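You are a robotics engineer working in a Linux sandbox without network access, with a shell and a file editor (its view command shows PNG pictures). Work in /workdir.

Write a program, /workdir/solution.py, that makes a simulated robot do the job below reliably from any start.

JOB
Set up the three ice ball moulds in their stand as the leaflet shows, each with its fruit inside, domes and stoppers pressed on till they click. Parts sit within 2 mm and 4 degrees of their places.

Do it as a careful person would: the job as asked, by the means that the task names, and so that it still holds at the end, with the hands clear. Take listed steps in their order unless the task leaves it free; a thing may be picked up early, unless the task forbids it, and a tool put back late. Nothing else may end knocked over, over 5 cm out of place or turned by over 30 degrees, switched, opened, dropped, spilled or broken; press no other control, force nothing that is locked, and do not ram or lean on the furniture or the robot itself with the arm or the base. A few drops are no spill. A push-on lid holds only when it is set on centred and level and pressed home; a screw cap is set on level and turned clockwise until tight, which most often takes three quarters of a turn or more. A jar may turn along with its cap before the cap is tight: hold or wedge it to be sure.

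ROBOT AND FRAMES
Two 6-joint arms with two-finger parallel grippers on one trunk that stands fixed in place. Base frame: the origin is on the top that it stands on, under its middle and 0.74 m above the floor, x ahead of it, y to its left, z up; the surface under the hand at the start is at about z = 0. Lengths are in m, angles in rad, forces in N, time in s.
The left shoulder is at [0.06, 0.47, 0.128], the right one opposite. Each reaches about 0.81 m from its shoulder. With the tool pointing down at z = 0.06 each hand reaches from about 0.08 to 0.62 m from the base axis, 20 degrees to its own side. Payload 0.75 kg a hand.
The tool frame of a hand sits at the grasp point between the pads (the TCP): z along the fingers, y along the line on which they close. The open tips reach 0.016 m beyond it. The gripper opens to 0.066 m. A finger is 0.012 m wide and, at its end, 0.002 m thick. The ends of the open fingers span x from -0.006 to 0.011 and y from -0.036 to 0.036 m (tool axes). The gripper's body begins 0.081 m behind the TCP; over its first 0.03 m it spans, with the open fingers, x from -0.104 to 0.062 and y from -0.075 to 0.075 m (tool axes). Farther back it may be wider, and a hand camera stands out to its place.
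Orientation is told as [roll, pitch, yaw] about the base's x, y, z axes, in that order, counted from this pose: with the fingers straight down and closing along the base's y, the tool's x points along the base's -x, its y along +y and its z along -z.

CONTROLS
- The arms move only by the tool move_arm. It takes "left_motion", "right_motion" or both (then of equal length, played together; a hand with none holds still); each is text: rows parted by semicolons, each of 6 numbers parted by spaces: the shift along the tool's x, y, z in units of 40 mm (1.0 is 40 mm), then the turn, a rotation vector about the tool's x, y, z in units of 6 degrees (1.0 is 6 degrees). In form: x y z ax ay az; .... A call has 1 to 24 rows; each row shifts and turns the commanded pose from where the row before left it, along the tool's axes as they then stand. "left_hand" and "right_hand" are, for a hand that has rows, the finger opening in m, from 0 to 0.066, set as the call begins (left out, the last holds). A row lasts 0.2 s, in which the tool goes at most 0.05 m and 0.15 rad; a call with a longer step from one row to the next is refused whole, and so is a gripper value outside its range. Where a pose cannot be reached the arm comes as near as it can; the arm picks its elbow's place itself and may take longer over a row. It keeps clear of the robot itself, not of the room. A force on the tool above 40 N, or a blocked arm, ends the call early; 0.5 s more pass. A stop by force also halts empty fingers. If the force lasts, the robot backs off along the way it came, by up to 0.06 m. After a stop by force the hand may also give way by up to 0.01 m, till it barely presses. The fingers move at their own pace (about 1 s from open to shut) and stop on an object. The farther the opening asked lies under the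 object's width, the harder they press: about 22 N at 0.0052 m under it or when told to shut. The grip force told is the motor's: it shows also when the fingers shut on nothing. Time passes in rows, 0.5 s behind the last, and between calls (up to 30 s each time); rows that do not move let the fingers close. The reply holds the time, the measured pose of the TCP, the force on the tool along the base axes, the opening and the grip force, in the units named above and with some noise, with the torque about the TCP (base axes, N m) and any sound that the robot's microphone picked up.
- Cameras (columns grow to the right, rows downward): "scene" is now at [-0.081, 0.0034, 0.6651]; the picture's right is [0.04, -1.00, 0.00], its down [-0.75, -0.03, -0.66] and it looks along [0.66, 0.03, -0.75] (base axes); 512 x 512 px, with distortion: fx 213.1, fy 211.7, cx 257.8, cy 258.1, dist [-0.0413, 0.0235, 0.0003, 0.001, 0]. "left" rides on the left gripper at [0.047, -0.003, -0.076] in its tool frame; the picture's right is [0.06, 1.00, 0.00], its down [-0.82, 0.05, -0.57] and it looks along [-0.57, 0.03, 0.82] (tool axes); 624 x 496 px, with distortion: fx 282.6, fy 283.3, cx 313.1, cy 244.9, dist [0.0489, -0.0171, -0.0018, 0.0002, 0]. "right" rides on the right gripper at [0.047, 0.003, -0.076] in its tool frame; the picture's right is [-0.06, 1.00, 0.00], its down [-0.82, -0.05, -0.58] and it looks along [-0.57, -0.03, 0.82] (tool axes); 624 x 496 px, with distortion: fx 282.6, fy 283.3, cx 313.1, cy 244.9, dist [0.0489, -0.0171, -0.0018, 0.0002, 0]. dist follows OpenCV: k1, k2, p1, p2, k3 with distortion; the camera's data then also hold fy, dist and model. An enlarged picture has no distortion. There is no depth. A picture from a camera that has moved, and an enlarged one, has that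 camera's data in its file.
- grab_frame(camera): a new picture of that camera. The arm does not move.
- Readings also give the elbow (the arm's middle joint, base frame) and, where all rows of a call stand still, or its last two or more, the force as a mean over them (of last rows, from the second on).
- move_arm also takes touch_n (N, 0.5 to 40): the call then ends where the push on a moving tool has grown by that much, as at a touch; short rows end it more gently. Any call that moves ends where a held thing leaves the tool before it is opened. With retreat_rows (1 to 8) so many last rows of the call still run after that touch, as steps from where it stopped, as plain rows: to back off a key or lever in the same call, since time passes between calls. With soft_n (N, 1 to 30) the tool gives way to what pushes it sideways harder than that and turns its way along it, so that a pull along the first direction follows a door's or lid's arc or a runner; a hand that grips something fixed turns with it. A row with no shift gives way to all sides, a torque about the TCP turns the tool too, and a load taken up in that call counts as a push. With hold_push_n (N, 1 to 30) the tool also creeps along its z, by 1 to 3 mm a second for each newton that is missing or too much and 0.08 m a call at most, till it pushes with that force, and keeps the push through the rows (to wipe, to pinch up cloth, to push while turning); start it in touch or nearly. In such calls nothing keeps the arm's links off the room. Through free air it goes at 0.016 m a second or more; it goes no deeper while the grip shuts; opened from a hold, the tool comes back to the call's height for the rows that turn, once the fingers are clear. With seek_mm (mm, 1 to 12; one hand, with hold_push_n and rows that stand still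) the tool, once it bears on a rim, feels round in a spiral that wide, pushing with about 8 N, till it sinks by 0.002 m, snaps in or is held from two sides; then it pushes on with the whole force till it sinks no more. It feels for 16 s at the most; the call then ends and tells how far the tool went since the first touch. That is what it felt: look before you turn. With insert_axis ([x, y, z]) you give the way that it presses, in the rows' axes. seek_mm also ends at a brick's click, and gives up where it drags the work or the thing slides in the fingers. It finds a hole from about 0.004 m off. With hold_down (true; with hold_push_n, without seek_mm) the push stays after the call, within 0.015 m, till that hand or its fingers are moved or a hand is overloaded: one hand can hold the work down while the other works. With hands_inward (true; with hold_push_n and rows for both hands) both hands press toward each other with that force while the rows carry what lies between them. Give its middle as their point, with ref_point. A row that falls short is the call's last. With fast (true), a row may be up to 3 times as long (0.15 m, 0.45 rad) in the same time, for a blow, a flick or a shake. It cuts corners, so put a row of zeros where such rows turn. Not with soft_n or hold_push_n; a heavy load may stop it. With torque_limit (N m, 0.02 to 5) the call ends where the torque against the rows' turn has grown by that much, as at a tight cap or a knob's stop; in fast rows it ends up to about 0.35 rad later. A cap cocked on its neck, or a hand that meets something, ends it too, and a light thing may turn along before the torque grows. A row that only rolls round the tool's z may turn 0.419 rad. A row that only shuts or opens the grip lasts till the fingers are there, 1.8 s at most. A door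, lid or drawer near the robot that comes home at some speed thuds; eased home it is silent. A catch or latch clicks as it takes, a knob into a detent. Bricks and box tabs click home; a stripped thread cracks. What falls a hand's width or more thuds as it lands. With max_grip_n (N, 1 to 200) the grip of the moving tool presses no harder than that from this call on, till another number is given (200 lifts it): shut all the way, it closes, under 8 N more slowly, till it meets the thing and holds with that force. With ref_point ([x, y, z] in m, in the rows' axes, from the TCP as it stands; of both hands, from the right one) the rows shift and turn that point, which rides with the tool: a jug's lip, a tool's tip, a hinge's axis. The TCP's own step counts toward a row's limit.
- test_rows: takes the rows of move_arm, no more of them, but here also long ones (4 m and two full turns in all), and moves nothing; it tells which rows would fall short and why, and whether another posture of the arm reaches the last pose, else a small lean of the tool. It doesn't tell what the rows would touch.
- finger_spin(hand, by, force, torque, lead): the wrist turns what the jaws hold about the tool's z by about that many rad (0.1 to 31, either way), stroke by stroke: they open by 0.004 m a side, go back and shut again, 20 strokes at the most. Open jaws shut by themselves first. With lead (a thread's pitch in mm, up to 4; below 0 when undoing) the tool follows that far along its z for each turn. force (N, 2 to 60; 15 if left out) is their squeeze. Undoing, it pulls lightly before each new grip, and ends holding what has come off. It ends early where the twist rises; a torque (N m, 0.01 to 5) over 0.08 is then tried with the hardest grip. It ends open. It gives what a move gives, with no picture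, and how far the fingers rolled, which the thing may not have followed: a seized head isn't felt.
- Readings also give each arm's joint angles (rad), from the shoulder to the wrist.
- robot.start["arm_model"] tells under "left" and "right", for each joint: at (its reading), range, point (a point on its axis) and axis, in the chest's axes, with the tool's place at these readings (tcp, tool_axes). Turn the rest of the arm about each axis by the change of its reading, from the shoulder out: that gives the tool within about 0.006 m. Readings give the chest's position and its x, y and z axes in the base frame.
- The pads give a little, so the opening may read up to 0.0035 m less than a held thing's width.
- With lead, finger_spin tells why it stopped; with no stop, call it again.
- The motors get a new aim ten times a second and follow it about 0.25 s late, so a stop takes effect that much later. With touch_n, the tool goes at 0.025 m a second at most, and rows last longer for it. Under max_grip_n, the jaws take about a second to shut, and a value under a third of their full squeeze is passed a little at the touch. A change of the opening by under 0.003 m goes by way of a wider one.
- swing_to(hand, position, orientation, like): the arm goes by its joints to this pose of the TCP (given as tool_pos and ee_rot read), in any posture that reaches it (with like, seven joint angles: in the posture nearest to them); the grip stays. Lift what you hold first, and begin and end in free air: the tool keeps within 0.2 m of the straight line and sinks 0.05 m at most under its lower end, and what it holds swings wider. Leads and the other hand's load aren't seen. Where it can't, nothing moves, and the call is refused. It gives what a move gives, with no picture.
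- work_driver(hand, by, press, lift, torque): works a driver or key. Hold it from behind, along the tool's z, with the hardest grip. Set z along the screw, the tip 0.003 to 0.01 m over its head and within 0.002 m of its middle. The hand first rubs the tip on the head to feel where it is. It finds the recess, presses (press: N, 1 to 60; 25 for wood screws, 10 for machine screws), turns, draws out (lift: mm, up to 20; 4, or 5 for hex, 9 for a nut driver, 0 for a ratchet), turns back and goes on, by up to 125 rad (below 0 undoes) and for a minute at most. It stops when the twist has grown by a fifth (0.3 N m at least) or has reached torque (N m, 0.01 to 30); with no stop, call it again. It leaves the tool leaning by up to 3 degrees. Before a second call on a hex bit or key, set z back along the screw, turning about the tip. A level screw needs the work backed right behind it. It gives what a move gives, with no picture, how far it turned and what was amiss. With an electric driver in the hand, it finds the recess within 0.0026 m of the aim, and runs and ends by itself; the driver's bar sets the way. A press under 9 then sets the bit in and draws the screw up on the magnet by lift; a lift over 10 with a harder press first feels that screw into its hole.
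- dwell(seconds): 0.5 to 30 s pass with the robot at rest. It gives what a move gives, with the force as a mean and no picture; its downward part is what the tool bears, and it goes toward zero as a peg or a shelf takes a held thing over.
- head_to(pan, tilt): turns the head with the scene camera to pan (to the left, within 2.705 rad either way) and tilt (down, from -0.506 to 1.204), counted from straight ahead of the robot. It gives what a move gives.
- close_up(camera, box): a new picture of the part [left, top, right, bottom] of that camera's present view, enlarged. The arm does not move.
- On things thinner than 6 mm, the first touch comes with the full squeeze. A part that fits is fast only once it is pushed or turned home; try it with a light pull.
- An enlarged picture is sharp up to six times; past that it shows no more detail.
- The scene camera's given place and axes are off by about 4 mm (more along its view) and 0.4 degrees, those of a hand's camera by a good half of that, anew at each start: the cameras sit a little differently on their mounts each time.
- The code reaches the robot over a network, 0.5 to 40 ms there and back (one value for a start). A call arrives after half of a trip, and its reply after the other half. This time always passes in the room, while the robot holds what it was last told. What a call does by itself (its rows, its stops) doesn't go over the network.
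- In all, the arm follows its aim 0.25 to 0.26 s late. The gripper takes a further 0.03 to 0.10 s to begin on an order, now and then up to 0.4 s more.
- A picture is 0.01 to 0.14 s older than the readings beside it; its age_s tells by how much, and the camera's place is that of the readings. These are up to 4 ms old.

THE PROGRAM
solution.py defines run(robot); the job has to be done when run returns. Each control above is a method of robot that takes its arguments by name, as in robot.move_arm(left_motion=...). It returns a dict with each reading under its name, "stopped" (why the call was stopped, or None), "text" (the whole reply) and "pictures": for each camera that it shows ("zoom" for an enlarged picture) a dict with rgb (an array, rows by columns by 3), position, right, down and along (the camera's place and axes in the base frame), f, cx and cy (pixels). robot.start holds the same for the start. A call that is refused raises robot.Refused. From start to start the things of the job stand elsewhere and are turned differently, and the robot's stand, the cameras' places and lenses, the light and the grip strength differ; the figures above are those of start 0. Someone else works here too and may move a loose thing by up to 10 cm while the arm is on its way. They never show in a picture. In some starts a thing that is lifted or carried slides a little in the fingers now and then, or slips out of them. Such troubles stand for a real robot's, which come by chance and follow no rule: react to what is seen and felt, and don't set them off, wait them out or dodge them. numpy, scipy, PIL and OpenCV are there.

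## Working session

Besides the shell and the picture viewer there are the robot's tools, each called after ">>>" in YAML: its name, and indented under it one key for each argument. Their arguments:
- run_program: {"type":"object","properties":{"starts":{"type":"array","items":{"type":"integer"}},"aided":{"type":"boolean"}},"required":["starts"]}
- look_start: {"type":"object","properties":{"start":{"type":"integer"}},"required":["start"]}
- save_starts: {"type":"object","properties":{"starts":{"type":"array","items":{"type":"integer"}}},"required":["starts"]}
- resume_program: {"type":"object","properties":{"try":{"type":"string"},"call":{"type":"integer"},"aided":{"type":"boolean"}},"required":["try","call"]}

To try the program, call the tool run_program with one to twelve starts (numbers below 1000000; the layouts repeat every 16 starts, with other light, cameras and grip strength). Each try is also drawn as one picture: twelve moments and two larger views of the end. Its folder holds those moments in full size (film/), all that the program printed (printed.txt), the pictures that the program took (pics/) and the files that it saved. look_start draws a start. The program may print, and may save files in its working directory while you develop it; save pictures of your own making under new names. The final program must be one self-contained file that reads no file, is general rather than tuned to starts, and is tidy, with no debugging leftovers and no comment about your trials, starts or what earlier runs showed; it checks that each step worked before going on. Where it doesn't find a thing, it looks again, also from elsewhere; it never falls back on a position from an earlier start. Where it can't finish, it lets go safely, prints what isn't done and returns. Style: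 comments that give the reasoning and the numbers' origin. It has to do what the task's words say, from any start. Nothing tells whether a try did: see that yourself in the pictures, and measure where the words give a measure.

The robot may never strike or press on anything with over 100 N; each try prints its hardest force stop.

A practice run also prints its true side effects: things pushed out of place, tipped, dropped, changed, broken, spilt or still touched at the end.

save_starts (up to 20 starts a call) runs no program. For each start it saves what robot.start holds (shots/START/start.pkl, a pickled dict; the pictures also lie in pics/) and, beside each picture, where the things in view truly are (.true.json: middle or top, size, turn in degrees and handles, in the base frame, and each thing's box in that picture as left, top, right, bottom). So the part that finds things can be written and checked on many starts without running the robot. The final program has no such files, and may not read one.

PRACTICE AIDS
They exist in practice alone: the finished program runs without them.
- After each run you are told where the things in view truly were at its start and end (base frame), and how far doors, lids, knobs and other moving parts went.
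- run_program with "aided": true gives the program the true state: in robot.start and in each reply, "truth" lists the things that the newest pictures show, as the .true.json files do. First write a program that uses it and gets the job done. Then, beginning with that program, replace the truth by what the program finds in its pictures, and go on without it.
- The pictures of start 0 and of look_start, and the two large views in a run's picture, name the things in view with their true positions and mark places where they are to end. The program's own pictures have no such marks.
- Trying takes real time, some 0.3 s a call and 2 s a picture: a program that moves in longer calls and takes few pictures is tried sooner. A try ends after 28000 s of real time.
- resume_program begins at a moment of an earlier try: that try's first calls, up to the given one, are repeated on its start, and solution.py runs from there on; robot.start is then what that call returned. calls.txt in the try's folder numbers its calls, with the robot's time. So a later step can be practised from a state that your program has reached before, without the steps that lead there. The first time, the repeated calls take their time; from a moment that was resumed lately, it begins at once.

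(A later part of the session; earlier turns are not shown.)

```bash
cd /workdir/dev/src; cat b_vision2.py c_arm.py
```

```text
# ---------------------------------------------------------------- the stand

# The leaflet: from the robot's left, blue takes the cherry, pink the melon ball, teal the grape.
COLOURS = ("blue", "pink", "teal")
# The stand's frame lies on the table under its middle, with x pointing away from the labels.
SOCKETS = {colour: np.array([5, y, 10]) * MM for colour, y in zip(COLOURS, (76, 0, -76))}
PLATE_HALF, PLATE_TOP = np.array([46.5, 115.5]) * MM, 10 * MM
RING = Solid([(28.9, 0), (32.45, 0), (32.45, 14), (29.9, 14), (28.9, 13), (28.9, 0)], creases={2: 1, 4: -1})
LABEL_HALF = np.array([7, 28]) * MM


def label_middle(colour):
    return np.array([-37 * MM, SOCKETS[colour][1], 10.4 * MM])


def rectangle(middle, half):
    return middle + np.array([[1, 1, 0], [-1, 1, 0], [-1, -1, 0], [1, -1, 0]]) * [half[0], half[1], 0]


def polygon_edges(corners, spacing, **kind):
    """The edges of a level polygon whose corners run anticlockwise."""
    points, tangents = [], []
    for start, end in zip(corners, np.roll(corners, -1, axis=0)):
        count = int(np.linalg.norm(end - start) / spacing)
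        points.append(start + (end - start) * np.linspace(0, 1, count + 2)[1:-1, None])
        tangents.append(np.tile(unit(end - start), (count, 1)))
    points, tangents = np.vstack(points), np.vstack(tangents)
    return Edges(points, tangents, np.cross(tangents, UP), **kind)


def stand_edges(eye, mounted):
    """The edges of the stand, and of the parts in it: (solid, colour, pose in the stand) each."""
    rings = [(RING, None, pose_of(socket)) for socket in SOCKETS.values()]
    groups = [(None, polygon_edges(rectangle(label_middle(colour), LABEL_HALF), 2.2 * MM,
                                   cue=colour, bold=True, text=1.6 * MM)) for colour in COLOURS]
    plate = polygon_edges(rectangle(np.zeros(3), PLATE_HALF), 9 * MM, cue="grey")
    # The plate is bevelled: its outline is the upper bevel on the far sides, the lower on the near.
    turned_away = ((eye - plate.points) * plate.across).sum(axis=1) < 0
    plate.points[:, 2] = np.where(turned_away, 8.7 * MM, 2.2 * MM)
    groups.append((None, plate))
    out = circle(40)
    for body in rings:
        # A ring's top is brighter than its walls and the shade at their feet.
        outer, inner = apply(body[2], 32.55 * MM * out + 14 * MM * UP), apply(body[2], 29 * MM * out + 12.5 * MM * UP)
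        wall_in_sight = (unit(inner - eye) * out).sum(axis=1) > 0.12
        groups += [(body, Edges(outer, np.cross(UP, out), out, "bright")),
                   (body, Edges(inner, np.cross(UP, out), -out, "bright").only(wall_in_sight))]
    for body in mounted:
        solid, colour, pose = body
        groups += [(body, edges.moved(pose)) for edges in solid.edges(apply(inverse(pose), eye), colour)]
    seen = []
    for owner, edges in groups:
        clear = np.ones(len(edges.points), bool)
        for body in rings + mounted:
            if body is not owner:
                solid, _, pose = body
                local = apply(inverse(pose), edges.points)
                near = clear & (np.hypot(local[:, 0], local[:, 1]) < 0.09)
                sight = unit(apply(inverse(pose), eye) - local[near])
                clear[near] = ~solid.blocks(local[near], sight, np.arange(0, 0.1, 1.5 * MM))
        seen.append(edges.only(clear))
    return seen


def fit_stand(view, guess, mounted, spread, reach):
    """The stand's pose near a guess, the information on it, and how well the picture bears it out."""
    groups = stand_edges(apply(inverse(guess), view.eye), mounted)
    pivot = label_middle("pink")
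    widths = narrowing(reach * view.scale(guess[:3, 3]))
    rough, _ = refine(view, guess, lambda eye: groups, pivot, spread, [width for width in widths if width > 4])
    groups = stand_edges(apply(inverse(rough), view.eye), mounted)
    fits = []
    # The labels lie on one line, which leaves the turn about it to the finer edges: try several.
    for rock in np.array([0, -1, 1]) * min(spread[4], 3 * DEG):
        start = rough @ pose_of(pivot, turn([0, rock, 0])) @ pose_of(-pivot)
        pose, information = refine(view, start, lambda eye: groups, pivot, spread, (5, 4, 3, 2, 2), guess)
        borne = np.concatenate([support(view, pose, edges) for edges in groups])
        fits.append((pose, information, borne.sum() / (len(borne) + 30)))
    return max(fits, key=lambda fit: fit[2])


# ---------------------------------------------------------------- the fingers

# One finger in the tool frame, with y counted outward from its pad: the corners of the tip, and
# the lines that run back from them (measured in the hand cameras' pictures).
TIP_FRONT, TIP_BACK = np.array([8.0, 0.3, 16]) * MM, np.array([-1.75, 0, 16]) * MM
BACK_LINE, OUTER_LINE = np.array([-20.45, 5.7, -56]) * MM, np.array([5.8, 15, -31]) * MM
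TIPS = np.array([3, 0, 16]) * MM                     # the point between the fingertips


def both_fingers(points, opening):
    points = np.asarray(points) + [0, opening / 2, 0]
    return points, points * [1, -1, 1]


def finger_hulls(opening):
    return both_fingers([TIP_FRONT, TIP_BACK, TIP_BACK + 1.3 * BACK_LINE, TIP_FRONT + 1.3 * OUTER_LINE,
                         np.array([14, 60, -45]) * MM, np.array([-20, 60, -55]) * MM], opening)


def finger_edges(opening):
    lines = [(np.array([7.5, 0, 16]) * MM, np.array([-9.25, 0, 0]) * MM, [0, -1, 0], np.linspace(0.2, 0.8, 8)),
             (TIP_BACK, BACK_LINE, [0, -1, 0], np.linspace(0.05, 0.9, 25)),
             (np.array([8.3, 0.6, 16]) * MM, OUTER_LINE, [1, 0, 1], np.linspace(0.05, 0.9, 25))]
    points = np.vstack([start + run * shares[:, None] for start, run, _, shares in lines])
    tangents = np.vstack([np.tile(unit(run), (len(shares), 1)) for _, run, _, shares in lines])
    across = np.vstack([np.tile(unit(out), (len(shares), 1)) for _, _, out, shares in lines])
    return Edges(np.vstack(both_fingers(points, opening)), np.vstack(both_fingers(tangents, 0)),
                 np.vstack(both_fingers(across, 0)), "dark", bold=True)


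# ---------------------------------------------------------------- loose parts

FRUITS = {"blue": ("cherry", 22), "pink": ("melon ball", 24), "teal": ("grape", 20)}       # diameters, mm
SHAPES = {"cup": CUP, "dome": DOME, "stopper": STOPPER}
BOARD_TOP = 11 * MM


def axes_at(tilt, count):
    return [np.sin(tilt * DEG) * out + np.cos(tilt * DEG) * UP for out in circle(count)]


# How a part may come to rest: standing, leaning on a board's edge, on its side, or on its head.
LEANING = axes_at(13, 6) + axes_at(24, 10)
RESTING_AXES = {"cup": [UP] + LEANING + axes_at(90, 10) + [-UP],
                "dome": [UP] + LEANING + axes_at(85, 8) + axes_at(125, 8) + [-UP],
                "stopper": [UP] + axes_at(90, 18) + [-UP]}
# The areas that their outlines can have, seen from any side (square metres).
AREAS = {"cup": (1500e-6, 5200e-6), "dome": (1100e-6, 4200e-6), "stopper": (130e-6, 620e-6)}


class Part:
    """One of the twelve things to be set up."""

    def __init__(self, kind, colour):
        self.kind, self.colour = kind, colour
        if kind == "fruit":
            self.name, self.shape = FRUITS[colour][0], Ball(FRUITS[colour][1])
            self.cue = "red" if self.name == "cherry" else "yellow"
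        else:
            self.name, self.shape, self.cue = f"{colour} {kind}", SHAPES[kind], colour
        self.pose = None                  # where it lies, if that is known
        self.lost_at = None               # where it last left sight or the hand

    @property
    def middle(self):
        return apply(self.pose, self.shape.middle)

    def edges(self, eye):
        return self.shape.edges(eye, self.cue)

    def borne_out(self, view, pose):
        """Support of the outline, and of the edges within it."""
        outline, *inner = [support(view, pose, edges) for edges in self.edges(apply(inverse(pose), view.eye))]
        return outline, np.concatenate(inner + [np.zeros(0)])


def lowest(shape, pose):
    return min(hull[:, 2].min() for hull in shape.placed(pose))


def centroid(mask):
    moments = cv2.moments(mask, True)
    return np.array([moments["m10"], moments["m01"]]) / max(moments["m00"], 1)


def overlap(a, b):
    return np.count_nonzero(a & b) / max(np.count_nonzero(a | b), 1)


def blobs(view, mask):
    """Each connected patch of the mask, holes filled."""
    mask = cv2.morphologyEx(mask & ~view.hidden, cv2.MORPH_OPEN, np.ones((3, 3)))
    for contour in cv2.findContours(mask, cv2.RETR_EXTERNAL, cv2.CHAIN_APPROX_SIMPLE)[0]:
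        if cv2.contourArea(contour) > 40:
            yield cv2.drawContours(view.blank(), [contour], 0, 1, -1) & ~view.hidden


def true_area(view, blob, height):
    """The blob's area square to the line of sight, if it is at that height."""
    pixel = centroid(blob)
    return np.count_nonzero(blob) * (view.rays(pixel) @ view.pose[:3, 2]) / view.scale(view.on_level(pixel, height)) ** 2


def is_cherry(view, blob):
    """A cherry is a deeper red than the pink silicone, without its bluish tinge."""
    red, green, blue = np.median(np.log(view.rgb[cv2.erode(blob, np.ones((3, 3))) > 0] + 12), axis=0)
    return (red - green) + 2 * (green - blue) > 0.8


def judge_part(view, blob, part, pose, floor):
    """About 1.3 where the part in this pose explains the blob well, under 1 where it does not."""
    outline, inner = part.borne_out(view, pose)
    unlikely = (0.1 * (pose[2, 2] < 0.7 and part.kind != "stopper")          # knocked over
                + 15 * max(0, abs(lowest(part.shape, pose) - floor) - 0.012))      # sunk in or afloat
    return (overlap(view.cover(part.shape.placed(pose)) & ~view.hidden, blob) - unlikely
            + 0.3 * outline.sum() / (len(outline) + 1) + 0.5 * (inner - 0.3).sum() / (len(outline) + 20))


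def fit_part(view, blob, part, floor, depth_spread):
    """The pose, resting at about the floor's height, in which the part explains the blob best, as (score, pose)."""
    shape, middle, starts = part.shape, centroid(blob), []
    for axis in RESTING_AXES[part.kind]:
        pose = pose_of(rotation=turn_onto(UP, axis))
        pose = shifted(pose, UP * (floor - lowest(shape, pose)))
        centre = apply(pose, shape.middle)
        pose = shifted(pose, view.on_level(middle, centre[2]) - centre)
        seen_at = centroid(view.cover(shape.placed(pose)) & ~view.hidden)
        pose = shifted(pose, view.on_level(middle, centre[2]) - view.on_level(seen_at, centre[2]))
        starts.append((overlap(view.cover(shape.placed(pose)) & ~view.hidden, blob) + 0.1 * (axis[2] > 0.7), pose))
    starts.sort(key=lambda start: -start[0])
    size = shape.radius * view.scale(starts[0][1][:3, 3])
    # First each pose is only shifted, which cannot go far astray; the best may then turn too.
    fits = []
    for _, pose in [start for start in starts if start[0] > starts[0][0] - 0.2][:20]:
        groups = part.edges(apply(inverse(pose), view.eye))
        pose, _ = refine(view, pose, lambda eye: groups, shape.middle, [0.015, 0.015, depth_spread] + [0.2 * DEG] * 3,
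                         narrowing(0.15 * size + 3)[:-2])
        fits.append((judge_part(view, blob, part, pose, floor), pose))
    for _, pose in sorted(fits, key=lambda fit: -fit[0])[:4]:
        # A stopper can stand only straight.
        tilt = 3 * DEG if abs(pose[2, 2]) > 0.9 and part.kind == "stopper" else 12 * DEG
        pose, _ = refine(view, pose, part.edges, shape.middle, [0.015, 0.015, depth_spread, tilt, tilt, 15 * DEG],
                         [int(0.1 * size) + 4] + narrowing(0.1 * size + 3))
        fits.append((judge_part(view, blob, part, pose, floor), pose))
    return max(fits, key=lambda fit: fit[0])


def fit_fruit(view, pixel, part, floor, depth_spread):
    """The fruit fitted near a pixel, as (score, pose); the score is low where it is not this fruit."""
    ball = part.shape
    pose = pose_of(view.on_level(pixel, ball.radius + floor) - ball.middle)
    size = ball.radius * view.scale(pose[:3, 3])
    pose, _ = refine(view, pose, part.edges, ball.middle, [0.01, 0.01, depth_spread] + [DEG] * 3,
                     narrowing(0.4 * size + 2))
    return judge_fruit(view, pose, part), pose


def judge_fruit(view, pose, part):
    disc = view.cover(part.shape.placed(pose))
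    rim = max(3, int(0.2 * part.shape.radius * view.scale(pose[:3, 3])))
    inside = cv2.erode(disc, np.ones((rim, rim))) & ~view.hidden
    around = cv2.dilate(disc, np.ones((3 * rim, 3 * rim))) & ~cv2.dilate(disc, np.ones((rim, rim))) & ~view.hidden
    if np.count_nonzero(inside) < 20 or np.count_nonzero(around) < 10:
        return 0.0
    cue = view.cue(part.cue)
    # Glare apart, the cue must be high all over it, which rules out the boards' hollow rings and
    # the wood's grain.
    glare = view.rgb[inside > 0, 1] > max(235, np.percentile(view.rgb[inside > 0, 1], 55))
    filled = ramp(np.percentile(cue[inside > 0][~glare], 20) - np.median(cue[around > 0]), 0.1, 0.6)
    redness = np.percentile(np.log((view.rgb[inside > 0, 0] + 12) / (view.rgb[inside > 0, 1] + 12)), 85)
    hue_fits = {"cherry": ramp(redness, 0.7, 1.0) * is_cherry(view, inside), "melon ball": ramp(redness, 0.0, 0.2),
                "grape": ramp(redness, 0.3, 0.1)}[part.name]
    outline = part.borne_out(view, pose)[0]
    return float(filled * hue_fits * outline.sum() / max(len(outline), 20))


def fruit_spots(view, part, size):
    """Pixels where the fruit's cue stands out in a spot of about that radius, best first."""
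    cue = view.cue(part.cue)
    spot = cv2.GaussianBlur(cue, (0, 0), 0.45 * size) - cv2.GaussianBlur(cue, (0, 0), 1.2 * size)
    peaks = (spot >= cv2.dilate(spot, np.ones((int(size) * 2 + 1,) * 2))) & (spot > 0.15) & (view.hidden == 0)
    rows, columns = np.nonzero(peaks)
    return np.c_[columns, rows][np.argsort(-spot[rows, columns])]


def sightings(view, part, floors_at, depth_spread, focus):
    """All convincing fits of the part, as (score, part, pose).

    floors_at(place) gives the heights at which it may rest there, none where it isn't looked for.
    `focus` is a point at about its distance.
    """
    fits = []
    if part.kind == "fruit":
        spots = fruit_spots(view, part, part.shape.radius * view.scale(focus))
        spots = [(spot, floors_at(view.on_level(spot, 15 * MM))) for spot in spots]
        for spot, floors in [(spot, floors) for spot, floors in spots if floors][:8]:
            fits.append(fit_fruit(view, spot, part, floors[0], depth_spread))
        return [(score, part, pose) for score, pose in fits if score > 0.3]
    least, most = AREAS[part.kind]
    for blob in blobs(view, view.patches(part.colour, 0.008 * view.scale(focus))):
        for floor in floors_at(view.on_level(centroid(blob), 20 * MM)):
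            area = true_area(view, blob, floor + 15 * MM)
            if least < area < most and not (part.colour == "pink" and area < 700e-6 and is_cherry(view, blob)):
                fits.append(fit_part(view, blob, part, floor, depth_spread))
    return [(score, part, pose) for score, pose in fits if score > 0.9]


def fit_on_seat(view, part, seat):
    """The best fit, as (score, pose), of a part that sits in its seat or lies askew on it.

    There it merges with a mould of its own colour, so it is looked for by its edges.
    """
    if part.kind == "fruit":
        pose, _ = refine(view, seat, part.edges, part.shape.middle, [0.004, 0.004, 0.002] + [DEG] * 3, narrowing(14))
        return judge_fruit(view, pose, part), pose
    starts = [seat]
    if part.kind == "stopper":
        starts += [shifted(seat, 4 * MM * UP) @ pose_of(rotation=turn_onto(UP, axis)) for axis in axes_at(22, 6)]
        starts += [shifted(seat, 17 * MM * UP - 15 * MM * out) @ pose_of(rotation=turn_onto(UP, out)) for out in circle(10)]
    else:
        starts += [shifted(seat, ring * 7 * MM * out + 5 * MM * UP) for ring in (1, 2, 3) for out in circle(6 * ring)]
    coloured = view.patches(part.colour, 0.008 * view.scale(seat[:3, 3]))

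    def score(pose):
        inside = cv2.erode(view.cover(part.shape.placed(pose)), np.ones((5, 5))) & ~view.hidden
        outline, inner = part.borne_out(view, pose)
        stray = 1 - np.count_nonzero(inside & coloured) / max(np.count_nonzero(inside), 1)
        # The inside of a cup or of a dome's neck is dark, and may show the fruit.
        allowed = {"cup": 0.3, "dome": 0.05, "stopper": 0.03}[part.kind]
        return (outline.sum() / (len(outline) + 8) + inner.sum() / (len(inner) + 8)) / 2 - 4 * max(0, stray - allowed)

    reaches, fits = narrowing(4 * MM * view.scale(seat[:3, 3])), []
    for start in starts:
        pose, _ = refine(view, start, part.edges, part.shape.middle, [0.004] * 3 + [6 * DEG] * 3, reaches)
        fits.append((score(pose), pose))
        if fits[0][0] > 0.75:
            break
    return max(fits, key=lambda fit: fit[0])

# ---------------------------------------------------------------- the arms

ROW_SHIFT, ROW_TURN = 0.04, 6 * DEG       # the units of a row of move_arm
FULL_OPEN = 0.066
WALL_Y = -0.595                           # the room's wall, just beyond the right shoulder
# Joint friction and sag, from commands against readings: how far a command has to lead a joint
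# whose angle rises, or one whose angle falls (rad).
LEAD_RISING = np.array([1, -3, -3, 3, 3, 3]) * 1e-3
LEAD_FALLING = np.array([-6, -34, -15, -2, -3, -7]) * 1e-3
PLAY = np.array([12, 10, 12, 16, 16, 12]) * 1e-3     # a step back by this much crosses a gear's play


class Arm:
    """One arm with its gripper.

    Joints are waist, shoulder, elbow, forearm roll, wrist pitch and wrist roll. Poses given to
    the moves are true poses. `offsets` (true joint angles minus read ones) and `shift`, both learnt
    from pictures of the stand, turn them into readings, and `lead` turns those into commands.
    """

    def __init__(self, robot, side):
        self.robot, self.side = robot, side
        model = robot.start["arm_model"][side]
        chest = np.array(robot.start["chest position"])
        points = np.array(model["point"]) + chest
        sense = np.sign(model["axis"][0][2])
        self.senses = np.array([sense, 1, 1, sense, 1, sense])
        self.limits = np.sort(np.delete(model["range"], 2, axis=0) * self.senses[:, None], axis=1)
        self.shoulder, elbow, wrist = points[1], points[3], points[5]
        self.upper_arm = np.linalg.norm(elbow - self.shoulder)
        self.forearm = np.linalg.norm(wrist - elbow)
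        self.hand = np.linalg.norm(model["tcp"] + chest - wrist)
        # The upper arm is cranked: the elbow lies this angle ahead of the shoulder's reading.
        reach = (elbow - self.shoulder) @ heading(sense * model["at"][0])
        self.crank = np.arctan2(reach, elbow[2] - self.shoulder[2]) - model["at"][1]
        self.offsets, self.shift, self.lead = np.zeros(6), np.zeros(3), np.zeros(6)
        self.ways = None                  # the joints' directions in the last settling
        self.clicks = 0
        self.note(robot.start)
        # Rows count from the commanded pose, which is known exactly only from a swing to a stop.
        self.command, self.exact = self.reading, False

    def note(self, reply):
        self.joints = np.delete(reply[self.side + "_joint angles"], 2) * self.senses
        self.opening = reply[self.side + "_gripper_width"]
        self.force = np.array(reply[self.side + "_ft_force"])
        rotation = Rotation.from_euler("xyz", reply[self.side + "_ee_rot"]).as_matrix()
        self.reading = pose_of(reply[self.side + "_tool_pos"], rotation @ TOOL_DOWN)
        self.clicks += any(sound in str(reply.get("heard")) for sound in ("snap", "click"))

    # -- kinematics

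    def forward(self, joints):
        across = np.array([0.0, 1.0, 0.0])
        waist = turn(UP * joints[0])
        elbow = self.shoulder + waist @ turn(across * (joints[1] + self.crank))[:, 2] * self.upper_arm
        forearm = waist @ turn(across * (joints[1] + joints[2]))
        tool = forearm @ turn(UP * joints[3]) @ turn(across * joints[4]) @ turn(UP * joints[5])
        return pose_of(elbow + forearm[:, 2] * self.forearm + tool[:, 2] * self.hand, tool)

    def solve(self, pose):
        """Joint angles for a pose, elbow up; a pose out of reach gives the stretched arm."""
        wrist = pose[:3, 3] - pose[:3, 2] * self.hand - self.shoulder
        cosine = np.clip((wrist @ wrist - self.upper_arm ** 2 - self.forearm ** 2)
                         / (2 * self.upper_arm * self.forearm), -1, 1)
        bend = np.arccos(cosine)
        waist = np.arctan2(wrist[1], wrist[0])
        lean = (np.arctan2(np.hypot(wrist[0], wrist[1]), wrist[2])
                - np.arctan2(self.forearm * np.sin(bend), self.upper_arm + self.forearm * cosine))
        rest = (turn(UP * waist) @ turn([0, lean + bend, 0])).T @ pose[:3, :3]
        return np.array([waist, lean - self.crank, bend + self.crank, np.arctan2(rest[1, 2], rest[0, 2]),
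                         np.arccos(np.clip(rest[2, 2], -1, 1)), np.arctan2(rest[2, 1], -rest[2, 0])])

    def strain(self, joints):
        """0 for an easy posture, growing toward awkward ones, infinite for those not to be taken."""
        # The back of the upper arm swings out behind the shoulder when the hand comes near.
        back = 0.3 * np.sin(joints[1]) - 0.02 * np.cos(joints[1])
        back_y = self.shoulder[1] + back * np.sin(joints[0]) - 0.03 * abs(np.cos(joints[0]))
        bend = joints[2] - self.crank
        margins = np.r_[joints - self.limits[:, 0], self.limits[:, 1] - joints]
        if back_y < WALL_Y or margins.min() < 0.13 or bend < 0.4 or joints[4] < 0.3 or abs(joints[3]) > 1.5:
            return np.inf
        # A nearly straight elbow or wrist follows its command badly.
        return (4 * max(0, 0.9 - bend) ** 2 + 4 * max(0, 0.7 - joints[4]) ** 2
                + 10 * max(0, 0.3 - margins.min()) + 0.3 * joints[3] ** 2 + 0.02 * joints[5] ** 2)

    def pose_at(self, joints):
        return shifted(self.forward(joints + self.offsets), self.shift)

    def joints_for(self, pose):
        return self.solve(shifted(pose, -self.shift)) - self.offsets

    @property
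    def pose(self):
        """Where the tool is believed to be."""
        return self.pose_at(self.joints)

    # -- moves

    def rows(self, poses):
        steps = [inverse(a) @ b for a, b in zip([self.command] + poses, poses)]
        rows = [np.r_[step[:3, 3] / ROW_SHIFT, turn_vector(step[:3, :3]) / ROW_TURN] for step in steps]
        return {self.side + "_motion": ";".join(" ".join(f"{value:.5f}" for value in row) for row in rows)}

    def play(self, poses, opening=None, **options):
        """Send the commanded poses as one row each; returns why the arm stopped, or None."""
        if opening is not None:
            options[self.side + "_hand"] = float(np.clip(opening, 0, FULL_OPEN))
        for first in range(0, len(poses), 24):
            batch = poses[first:first + 24]
            reply = self.robot.move_arm(**self.rows(batch), **options)
            self.note(reply)
            self.command = batch[-1]
            if reply["stopped"] or "out of reach" in reply["text"]:
                self.command, self.exact, self.lead, self.ways = self.reading, False, np.zeros(6), None
                return reply["stopped"] or "out of reach"
        return None

    def allows(self, poses):
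        """Whether the controller, which also keeps the robot off itself, would go through these poses."""
        stations = [self.joints_for(pose) for pose in poses]
        stations = list(np.linspace(self.joints, stations[0], 5)[1:-1]) + stations
        reply = self.robot.test_rows(**self.rows([self.forward(joints) for joints in stations]))
        return not reply.get(self.side + " hand would fall short")

    def poses_along(self, commands, stride):
        """Commanded poses that pass the given joint angles, within the limits of a row."""
        poses, joints = [], self.solve(self.command)
        for command in commands:
            fine = [self.forward(q) for q in np.linspace(joints, command, 5)]
            need = max(max(shift / stride, angle / 0.135) for shift, angle in map(gap_between, fine, fine[1:]))
            count = int(np.ceil(4 * need - 1e-3))
            poses += [self.forward(q) for q in np.linspace(joints, command, count + 1)[1:]]
            joints = command
        return poses or [self.command]

    def swing(self, pose):
        """An absolute move in free air; after it the commanded pose is known again."""
        self.lead, self.ways = (LEAD_RISING + LEAD_FALLING) / 2, None
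        joints = self.joints_for(pose) + self.lead
        command = self.forward(joints)
        angles = Rotation.from_matrix(command[:3, :3] @ TOOL_DOWN).as_euler("xyz")
        reply = self.robot.swing_to(hand=self.side, position=command[:3, 3].tolist(), orientation=angles.tolist(),
                                    like=np.insert(joints * self.senses, 2, 0).tolist())
        self.note(reply)
        self.command, self.exact = (self.reading, False) if reply["stopped"] else (command, True)

    def follow(self, poses, stride=0.045, **options):
        """Pass the poses by the joints, leading each joint by its friction."""
        commands, joints, self.ways = [], self.joints, None
        for goal in map(self.joints_for, poses):
            step = goal - joints
            lead = np.where(np.abs(step) < 3e-3, self.lead, np.where(step > 0, LEAD_RISING, LEAD_FALLING))
            if np.abs(lead - self.lead).max() > 8e-3:
                commands.append(joints + lead)
            commands.append(goal + lead)
            joints, self.lead = goal, lead
        stopped = self.play(self.poses_along(commands, stride), **options)
        if stopped:
            raise Trouble(f"the {self.side} arm was stopped on its way: {stopped}")

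    def settle(self, pose, way_in, **options):
        """Come to the pose with each joint last moving as it will on the way further in.

        Friction and gear play then stand the same after every such approach and all through the
        next move, so what a picture shows here can be corrected to about a millimetre.
        """
        goal = self.joints_for(pose)
        if self.ways is None:
            self.ways = np.where(self.joints_for(shifted(pose, 0.02 * way_in)) - goal > -2e-3, 1, -1)
            self.lead = np.where(self.ways > 0, LEAD_RISING, LEAD_FALLING)
        back = self.joints_for(shifted(pose, -0.008 * way_in)) - self.ways * PLAY
        commands = [back + self.lead - self.ways * (LEAD_RISING - LEAD_FALLING), back + self.lead]
        approach = [self.forward(goal + self.lead + share * (back - goal)) for share in (0.6, 0.3, 0.1, 0, 0, 0)]
        stopped = self.play(self.poses_along(commands, 0.02) + approach, **options)
        if stopped:
            raise Trouble(f"the {self.side} arm was stopped near its goal: {stopped}")
        self.lead = self.solve(self.command) - self.joints

    def slide(self, pose, stride=0.005, **options):
        """A short straight move that keeps the present lead; returns why it stopped, or None."""
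        goal = self.forward(self.joints_for(pose) + self.lead)
        shift, angle = gap_between(self.command, goal)
        count = max(1, int(np.ceil(max(shift / stride, angle / 0.06))))
        return self.play([blend(self.command, goal, (k + 1) / count) for k in range(count)], **options)

    def grip(self, opening, **options):
        self.play([self.command], opening, **options)
```

```bash
cd /workdir/dev/src; cat d_bench.py e_hand.py
```

```text
# ---------------------------------------------------------------- what lies on the bench

# A part's place when it is home, above its socket's floor: the bowl's bottom is 4 mm thick, the
# dome's 7 mm skirt enters the 36 mm cup, and the stopper's 8.8 mm plug enters the 41 mm dome.
SEAT_HEIGHTS = {"cup": 0, "fruit": 4 * MM, "dome": 29 * MM, "stopper": 61.2 * MM}
TABLE_X, TABLE_Y = (0.0, 0.66), (-0.57, 0.60)        # the part of the table where things are looked for
MAST = 0.045 * circle(12) + 0.4 * UP                 # the scene camera's mast stands at the origin


class Relief:
    """A height map of the things on the table, for keeping the hands off them."""

    CELL = 2.5 * MM
    CORNER, SHAPE = np.array([-0.15, -0.7]), (360, 560)
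    LEVELS = np.array([11.5, 21, 25, 30, 36, 42, 48, 56, 68, 82, 96, 130, 180, 230, 290, 410]) * MM

    def __init__(self, heights=None):
        self.heights = np.zeros(self.SHAPE, np.float32) if heights is None else heights.copy()
        self.layers = None

    @classmethod
    def cells(cls, points):
        """Column and row in the map."""
        return ((np.asarray(points)[..., :2] - cls.CORNER) / cls.CELL)[..., ::-1]

    @classmethod
    def grid(cls, height):
        rows, columns = np.indices(cls.SHAPE)
        return np.dstack([cls.CORNER[0] + rows * cls.CELL, cls.CORNER[1] + columns * cls.CELL,
                          np.full(cls.SHAPE, height)])

    def add(self, hulls):
        for points in hulls:
            body = np.zeros_like(self.heights)
            cv2.fillConvexPoly(body, cv2.convexHull(np.round(self.cells(points)).astype(np.int32)), points[:, 2].max())
            np.maximum(self.heights, body, out=self.heights)
        self.layers = None

    def height_at(self, point):
        column, row = np.clip(np.round(self.cells(point)).astype(int), 0, np.array(self.SHAPE[::-1]) - 1)
        return self.heights[row, column]

    def clearance(self, points):
        """How far each point is from the nearest thing, the table apart; negative inside one."""
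        if self.layers is None:
            self.layers = []
            for below, level in zip(np.r_[1 * MM, self.LEVELS], self.LEVELS):
                mask = (self.heights > below).astype(np.uint8)
                if (self.heights[mask > 0] <= level).any():
                    gap = cv2.distanceTransform(1 - mask, cv2.DIST_L2, 5) - cv2.distanceTransform(mask, cv2.DIST_L2, 5)
                    self.layers.append((level, gap * self.CELL))
        cells = self.cells(points)
        return np.min([np.maximum(sample(gap, cells), points[..., 2] - level) for level, gap in self.layers], axis=0)


def from_above(view, image, height):
    """An image of the view, laid out like the relief's map as if all were at that height."""
    pixels = view.project(Relief.grid(height)).astype(np.float32)
    return cv2.remap(image, pixels[..., 0], pixels[..., 1], cv2.INTER_NEAREST)


def on_table(places):
    x, y = places[..., 0], places[..., 1]
    return (x > TABLE_X[0]) & (x < TABLE_X[1]) & (y > TABLE_Y[0]) & (y < TABLE_Y[1])


def outlines(mask, least_area):
    contours = cv2.findContours(mask.astype(np.uint8), cv2.RETR_EXTERNAL, cv2.CHAIN_APPROX_SIMPLE)[0]
    return [contour for contour in contours if cv2.contourArea(contour) > least_area]


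def leaflet_mask(view, stand_middle):
    """The leaflet is the white thing behind the stand; its drawings would pass for parts."""
    darkest, brightest = view.rgb.min(axis=2), view.rgb.max(axis=2)
    rows, columns = np.indices(darkest.shape)
    places = view.on_level(np.dstack([columns, rows]), 0) - stand_middle
    # Glare pales the wood, so white is judged against the table's own tint.
    tint = 1 - darkest / (brightest + 1)
    white = (tint < 0.25 * np.median(tint)) & (darkest > 0.7 * np.median(brightest))
    white &= (np.abs(places[..., 1]) < 0.45) & (places[..., 0] > 0.09)
    white = cv2.morphologyEx(white.astype(np.uint8), cv2.MORPH_CLOSE, np.ones((5, 5)))
    mask = view.blank()
    for contour in outlines(cv2.morphologyEx(white, cv2.MORPH_OPEN, np.ones((7, 7))), 500):
        if contour[..., 1].min() < 10:    # it is tall, and runs out of the picture
            cv2.fillConvexPoly(mask, cv2.convexHull(contour), 1)
    return mask


def board_heights(views):
    """The boards are dark brown rectangles; the tan rings on them stand up to 21 mm high."""
    dark, tan = np.zeros(Relief.SHAPE, np.uint8), np.zeros(Relief.SHAPE, np.uint8)
    within = on_table(Relief.grid(0))
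    for view in views:
        red, green, blue = np.moveaxis(from_above(view, view.rgb, BOARD_TOP), 2, 0)
        wooden = within & (red > 1.15 * green) & (green > 1.05 * blue) | within & (green > 1.25 * blue)
        wooden &= from_above(view, 1 - view.hidden, BOARD_TOP) > 0
        table = np.percentile(green[wooden], 60)
        dark |= wooden & (green < 0.64 * table)
        tan |= wooden & (green > 0.72 * table)
    heights = np.zeros(Relief.SHAPE, np.float32)
    solid = cv2.morphologyEx(cv2.morphologyEx(dark, cv2.MORPH_CLOSE, np.ones((3, 3))), cv2.MORPH_OPEN, np.ones((9, 9)))
    for contour in outlines(solid, 0.012 / Relief.CELL ** 2):
        cv2.fillConvexPoly(heights, np.round(cv2.boxPoints(cv2.minAreaRect(contour))).astype(np.int32), BOARD_TOP)
    inner = cv2.erode(heights, np.ones((11, 11))) > 0
    heights[cv2.morphologyEx(tan & inner, cv2.MORPH_CLOSE, np.ones((5, 5))) > 0] = 0.0205
    return heights


class Bench:
    """What is known of the stand, the parts and the rest of the table."""

    def __init__(self, robot):
        self.robot = robot
        picture = robot.start["pictures"]["scene"]
        self.lens = Lens(picture, camera_pose(picture))
        self.parts = [Part(kind, colour) for kind in SEAT_HEIGHTS for colour in COLOURS]
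        self.placed = []                  # the parts that are in the stand
        self.stand = None
        self.leaflet, self.boards = Relief(), Relief()

    @property
    def loose(self):
        return [part for part in self.parts if part not in self.placed]

    def is_due(self, part):
        """Whether all that goes under the part is in place."""
        return part is next((other for other in self.loose if other.colour == part.colour), None)

    def seat(self, part):
        """The part's home, in the stand's frame."""
        return pose_of(SOCKETS[part.colour] + UP * SEAT_HEIGHTS[part.kind])

    def mounted(self):
        return [(part.shape, part.colour, self.seat(part)) for part in self.placed if part.kind != "fruit"]

    def stand_hulls(self):
        plate = np.vstack([rectangle(UP * height, PLATE_HALF) for height in (0, PLATE_TOP)])
        bodies = [(RING, None, pose_of(socket)) for socket in SOCKETS.values()] + self.mounted()
        return [apply(self.stand, plate)] + [hull for solid, _, pose in bodies for hull in solid.placed(self.stand @ pose)]

    def relief(self, without=None):
        relief = Relief(np.maximum(self.leaflet.heights, self.boards.heights))
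        relief.add(self.stand_hulls() + [MAST])
        for part in self.loose:
            if part.pose is not None and part is not without:
                relief.add(part.shape.placed(part.pose))
        return relief

    def conceal(self, view, part):
        """A copy of the view without what looks like the part but isn't loose: labels, moulds so far."""
        view = copy.copy(view)
        colour = "pink" if part.name == "cherry" else part.colour
        hulls = [apply(self.stand, rectangle(label_middle(colour), LABEL_HALF))]
        for other in self.placed:
            if other.cue in (colour, part.cue):
                hulls += other.shape.placed(self.stand @ self.seat(other))
        view.hidden = view.hidden | view.cover(hulls, int(2.5 * MM * view.scale(self.stand[:3, 3])) + 1)
        return view

    def floors_at(self, place):
        """The heights at which a part seen there may rest: table or board, and on the stand more."""
        if not on_table(place) or self.leaflet.height_at(place) > 0:
            return []
        by_stand = (np.abs(apply(inverse(self.stand), place)[:2]) < PLATE_HALF + 0.015).all()
        return [BOARD_TOP / 2] + ([20 * MM, 40 * MM] if by_stand else [])

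    def sight(self, view, parts, wanted, depth_spread, focus):
        """Convincing fits of the parts, at places for which wanted(place) holds."""
        return [sighting for part in parts for sighting in sightings(
            self.conceal(view, part), part, lambda place: self.floors_at(place) if wanted(place) else [],
            depth_spread, focus)]

    def pick_out(self, view, part, depth_spread, focus, within=1.0):
        """Whether the view shows the part that near the focus; notes its pose."""
        rivals = [other for other in self.loose if other.cue == part.cue]
        found = self.sight(view, rivals, lambda place: np.linalg.norm((place - focus)[:2]) < within, depth_spread, focus)
        dbg('  sight', [(round(s, 2), p.name, round(lowest(p.shape, q) / MM), round(angle_between(q[:3, 2], UP) / DEG)) for s, p, q in found])  #DBG
        if part not in self.adopt(found):
            return False
        if part.kind in ("fruit", "stopper") or view.pose is self.lens.pose:
            self.lay_down(part, view.eye, 0.014 if view.pose is self.lens.pose else 0.008)
        return True

    def off_home(self, part):
        """How far the part's middle is from its home, sideways and in height, and its tilt."""
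        miss = apply(inverse(self.stand @ self.seat(part)), part.middle) - part.shape.middle
        return np.linalg.norm(miss[:2]), abs(miss[2]), 0 if part.kind == "fruit" else angle_between(part.pose[:3, 2], UP)

    def is_home(self, part):
        # A seated part is centred by its seat; one that has missed it stands 4 mm higher or more.
        limits = (12 * MM, 9 * MM, 1) if part.kind == "fruit" else (2 * MM, 3 * MM, 4 * DEG)
        return part.pose is not None and np.less(self.off_home(part), limits).all()

    # -- the scene camera

    def scene_view(self, points):
        picture = self.robot.close_up(camera="scene", box=self.lens.box_around(points))["pictures"]["zoom"]
        return View(picture, self.lens.pose)

    def stand_guesses(self, view):
        """Where the stand was, then wherever two label-sized patches lie as two of its labels do."""
        if self.stand is not None:
            yield self.stand
        coloured = np.max([view.cue(colour) for colour in COLOURS], axis=0)
        unlettered = cv2.morphologyEx(coloured, cv2.MORPH_CLOSE, np.ones((9, 9)))
        masks = {colour: view.patches(colour, 0) for colour in COLOURS}
        spots = [(max(COLOURS, key=lambda colour: np.count_nonzero(masks[colour] & blob)),
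                  view.on_level(centroid(blob), PLATE_TOP))
                 for blob in blobs(view, (unlettered > 0.42).astype(np.uint8))
                 if 350e-6 < true_area(view, blob, PLATE_TOP) < 1300e-6]
        for (first, here), (second, there) in itertools.combinations(spots, 2):
            apart = label_middle(first) - label_middle(second)
            if first != second and abs(np.linalg.norm(here - there) - np.linalg.norm(apart)) < 0.01:
                rotation = turn_onto(apart, here - there)
                yield pose_of((here - rotation @ label_middle(first)) * [1, 1, 0], rotation)

    def find_stand(self, views):
        for view in views:
            for guess in self.stand_guesses(view):
                pose, _, quality = fit_stand(view, guess, self.mounted(), [0.01, 0.01, 0.006, 0.01, 0.01, 0.1], 0.008)
                if quality > 0.45:
                    if self.stand is None:
                        # The stand is on the table, which corrects the camera's height.
                        self.lens.pose[2, 3] -= pose[2, 3]
                    self.stand = levelled(pose)
                    return
        raise Trouble("the stand is not to be seen")

    def survey(self):
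        """Look over the table in three strips; both hands have to be out of the way."""
        views = [self.scene_view(rectangle(np.array([0.3, y, 0]), (0.26, 0.21))) for y in (0.04, 0.33, -0.27)]
        self.find_stand(views)
        shadow = np.zeros(Relief.SHAPE, np.uint8)
        for view in views:
            leaflet = leaflet_mask(view, self.stand[:3, 3])
            shadow |= from_above(view, leaflet, 0)
            view.hidden |= leaflet
        # The leaflet leans back from its foot at 56 degrees; take it for 65, and as 0.28 m high.
        behind = np.cumsum(np.maximum.accumulate(shadow, axis=0), axis=0) * Relief.CELL
        self.leaflet = Relief(np.minimum(behind * np.tan(65 * DEG), 0.28).astype(np.float32))
        missing = [part for part in self.loose if not self.still_there(views, part)]
        for part in missing:
            part.pose = None
        found = []
        for view in views:
            margin = 0.035 * view.scale(self.stand[:3, 3])

            def wanted(place):
                pixel = view.project(place)
                return (pixel > margin).all() and (pixel < view.size - margin).all()

            found += self.sight(view, missing, wanted, 0.004, self.stand[:3, 3])
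        found = self.adopt(found)
        for part in found:
            self.hide(views, part)
        self.boards = Relief(board_heights(views))
        for part in found:
            self.lay_down(part, self.lens.eye, 0.014)

    def lay_down(self, part, eye, most):
        """Size tells a part's distance poorly: move it along the line of sight until it rests."""
        points, sight = np.vstack(part.shape.placed(part.pose)), unit(part.middle - eye)
        foot = points[points[:, 2] < points[:, 2].min() + 0.5 * MM].mean(axis=0)
        for floor in (BOARD_TOP, 0):
            shift = sight * (floor - foot[2]) / sight[2]
            on_plate = (np.abs(apply(inverse(self.stand), foot + shift)[:2]) < PLATE_HALF).all()
            if abs(shift[2]) < most and (on_plate or self.boards.height_at(foot + shift) > 0) == (floor > 0):
                part.pose = shifted(part.pose, shift)
                return

    def hide(self, views, part, pose=None):
        for view in views:
            view.hidden |= view.cover(part.shape.placed(part.pose if pose is None else pose), 3)

    def still_there(self, views, part):
        if part.pose is None:
            return False
        view = min(views, key=lambda view: np.abs(view.project(part.middle) - view.size / 2).max())
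        pose, _ = refine(view, part.pose, part.edges, part.shape.middle, [0.004, 0.004, 0.002] + [DEG] * 3, (6, 4, 3, 2))
        outline = part.borne_out(view, pose)[0]
        if len(outline) < 12 or outline.mean() < 0.7 or (part.kind == "fruit" and judge_fruit(view, pose, part) < 0.3):
            return False
        self.hide(views, part, pose)
        return True

    def adopt(self, found):
        """Take the best sighting of each part, and each spot for one part only."""
        taken = []
        for _, part, pose in sorted(found, key=lambda sighting: -sighting[0]):
            middle = apply(pose, part.shape.middle)
            if part not in taken and all(np.linalg.norm((other.middle - middle)[:2]) > 0.016 for other in taken):
                part.pose = pose
                taken.append(part)
        return taken


def levelled(pose):
    """The same place and heading, flat on the table."""
    return pose_of(pose[:3, 3] * [1, 1, 0], turn_onto(pose[:3, 2], UP) @ pose[:3, :3])


# ---------------------------------------------------------------- the hands

WHOLE_VIEW, NEAR_VIEW = [0, 0, 624, 496], [112, 0, 512, 318]      # the latter: what lies before the fingers
# Spread of the joints' reading errors (rad) and of the arm's place as the scene camera has it (m).
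ERROR_SPREAD = np.array([13, 5, 8, 40, 23, 38, 7, 5, 4]) * 1e-3


def hand_outline(opening):
    """Points on the outside of the hand, in the tool frame, from the robot's data sheet."""
    fingers = [(x, opening / 2 + thick, 0.016 - back)
               for back in np.array([0, 5, 11, 19, 30, 44, 60, 78]) * MM
               for x in np.linspace(-3 * MM - 0.33 * back, 9 * MM + 0.19 * back, 3)
               for thick in (0, 2.5 * MM + 0.45 * back)]
    body = [(x, y, -0.081) for x in np.linspace(-0.104, 0.062, 8) for y in np.linspace(-0.075, 0.075, 7)]
    camera = [(0.064, y, -0.064) for y in (-0.021, 0, 0.021)]
    wrist = [(x, y, z) for x in (-0.07, 0.07) for y in (-0.07, 0.07) for z in (-0.13, -0.19)]
    return np.vstack([fingers, np.array(fingers) * [1, -1, 1], body, camera, wrist])


class Hand(Arm):
    """An arm with its camera, and the part that it holds."""

    def __init__(self, robot, side):
        super().__init__(robot, side)
        self.told_mount = inverse(self.reading) @ camera_pose(robot.start["pictures"][side])
        self.mount = self.told_mount      # the camera in the tool frame
        self.calibrated = False
        self.held, self.grasp = None, None        # the part, and its pose in the tool frame
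        # Parked here, the arm hides none of the work from the scene camera.
        self.rest = pose_of([0.33, 0.9 * self.shoulder[1], 0.25], TOOL_DOWN)

    def outline(self, opening):
        points = hand_outline(opening)
        return np.vstack([points] + [hull[::3] for hull in self.held.shape.placed(self.grasp)]) if self.held else points

    def play(self, poses, opening=None, **options):
        stopped = super().play(poses, opening, **options)
        if self.held and (self.opening < grip_width(self.held) - 6 * MM or "left the tool" in (stopped or "")):
            part, self.held = self.held, None
            part.lost_at = self.pose[:3, 3]
            super().play([self.command], open_width(part))
            raise Trouble(f"the {part.name} slipped out of the fingers")
        return stopped

    def look(self, box=WHOLE_VIEW):
        picture = self.robot.close_up(camera=self.side, box=box)["pictures"]["zoom"]
        # The arm may have crept since its last reply; the picture's place tells by how much.
        reading = camera_pose(picture) @ inverse(self.told_mount)
        self.joints, self.reading = self.joints + self.solve(reading) - self.solve(self.reading), reading
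        view = View(picture, self.pose @ self.mount)
        view.hidden |= view.cover([apply(self.pose, hull) for hull in finger_hulls(self.opening)], 4)
        return view

    def align_camera(self):
        """Correct the camera's mounting error, by the fingers that it sees."""
        view = View(self.robot.close_up(camera=self.side, box=WHOLE_VIEW)["pictures"]["zoom"], self.told_mount)
        edges = finger_edges(self.opening)
        pose, _ = refine(view, np.eye(4), lambda eye: [edges], view.eye, [0.003] * 6, narrowing(25))
        dbg('fingers', self.side, support(view, pose, edges).mean(), pose[:3, 3] / MM, turn_vector(pose[:3, :3]) / DEG)  #DBG
        if support(view, pose, edges).mean() < 0.6:
            raise Trouble(f"the {self.side} camera does not make out its fingers")
        self.mount = inverse(pose) @ self.told_mount

    def learn(self, sights):
        """Fit the arm's errors to sights, each its joint readings and the tool's true pose."""
        def misses(errors):
            self.offsets, self.shift = np.split(errors * ERROR_SPREAD, [6])
            poses = [(self.pose_at(joints), true) for joints, true in sights]
            return np.concatenate([errors] + [np.r_[(a - b)[:3, 3] / MM, turn_vector(a[:3, :3] @ b[:3, :3].T) / (0.4 * DEG)]
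                                              for a, b in poses])

        return np.abs(misses(least_squares(misses, np.zeros(9), loss="soft_l1").x)[9:]).max(initial=0)

    def see_held(self, view):
        """Measure how the part sits in the fingers, and hide it in the view."""
        part, local = self.held, copy.copy(view)
        local.pose = self.mount
        # Flat pads centre it between them and square it to them; it is free to slide and to rock.
        spread = [4 * MM, 0.6 * MM, 4 * MM, 1.5 * DEG, 8 * DEG, 1.5 * DEG]
        pivot = grip_point(part)
        down, fits = self.pose[:3, :3].T @ -UP, []
        for slid, reach in ((0, 3), (0, 12), (4, 12), (8, 12), (13, 12), (0, 28)):
            grasp, _ = refine(local, shifted(self.grasp, slid * MM * down), part.edges, pivot, spread, narrowing(reach))
            borne = np.concatenate(part.borne_out(local, grasp))
            fits.append((borne.sum() / (len(borne) + 5), grasp))
            if fits[-1][0] > 0.8:
                break
        quality, grasp = max(fits, key=lambda fit: fit[0])
        dbg('  held', [round(f[0], 2) for f in fits], (apply(grasp, pivot) - apply(self.grasp, pivot)) / MM, turn_vector(grasp[:3, :3] @ self.grasp[:3, :3].T) / DEG)  #DBG
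        show(local, [(grasp, part.edges(apply(inverse(grasp), local.eye)))])  #DBG
        if quality < 0.3:
            raise Trouble(f"the {part.name} cannot be made out in the hand")
        self.grasp = grasp
        view.hidden |= local.cover(part.shape.placed(grasp), 4)
```

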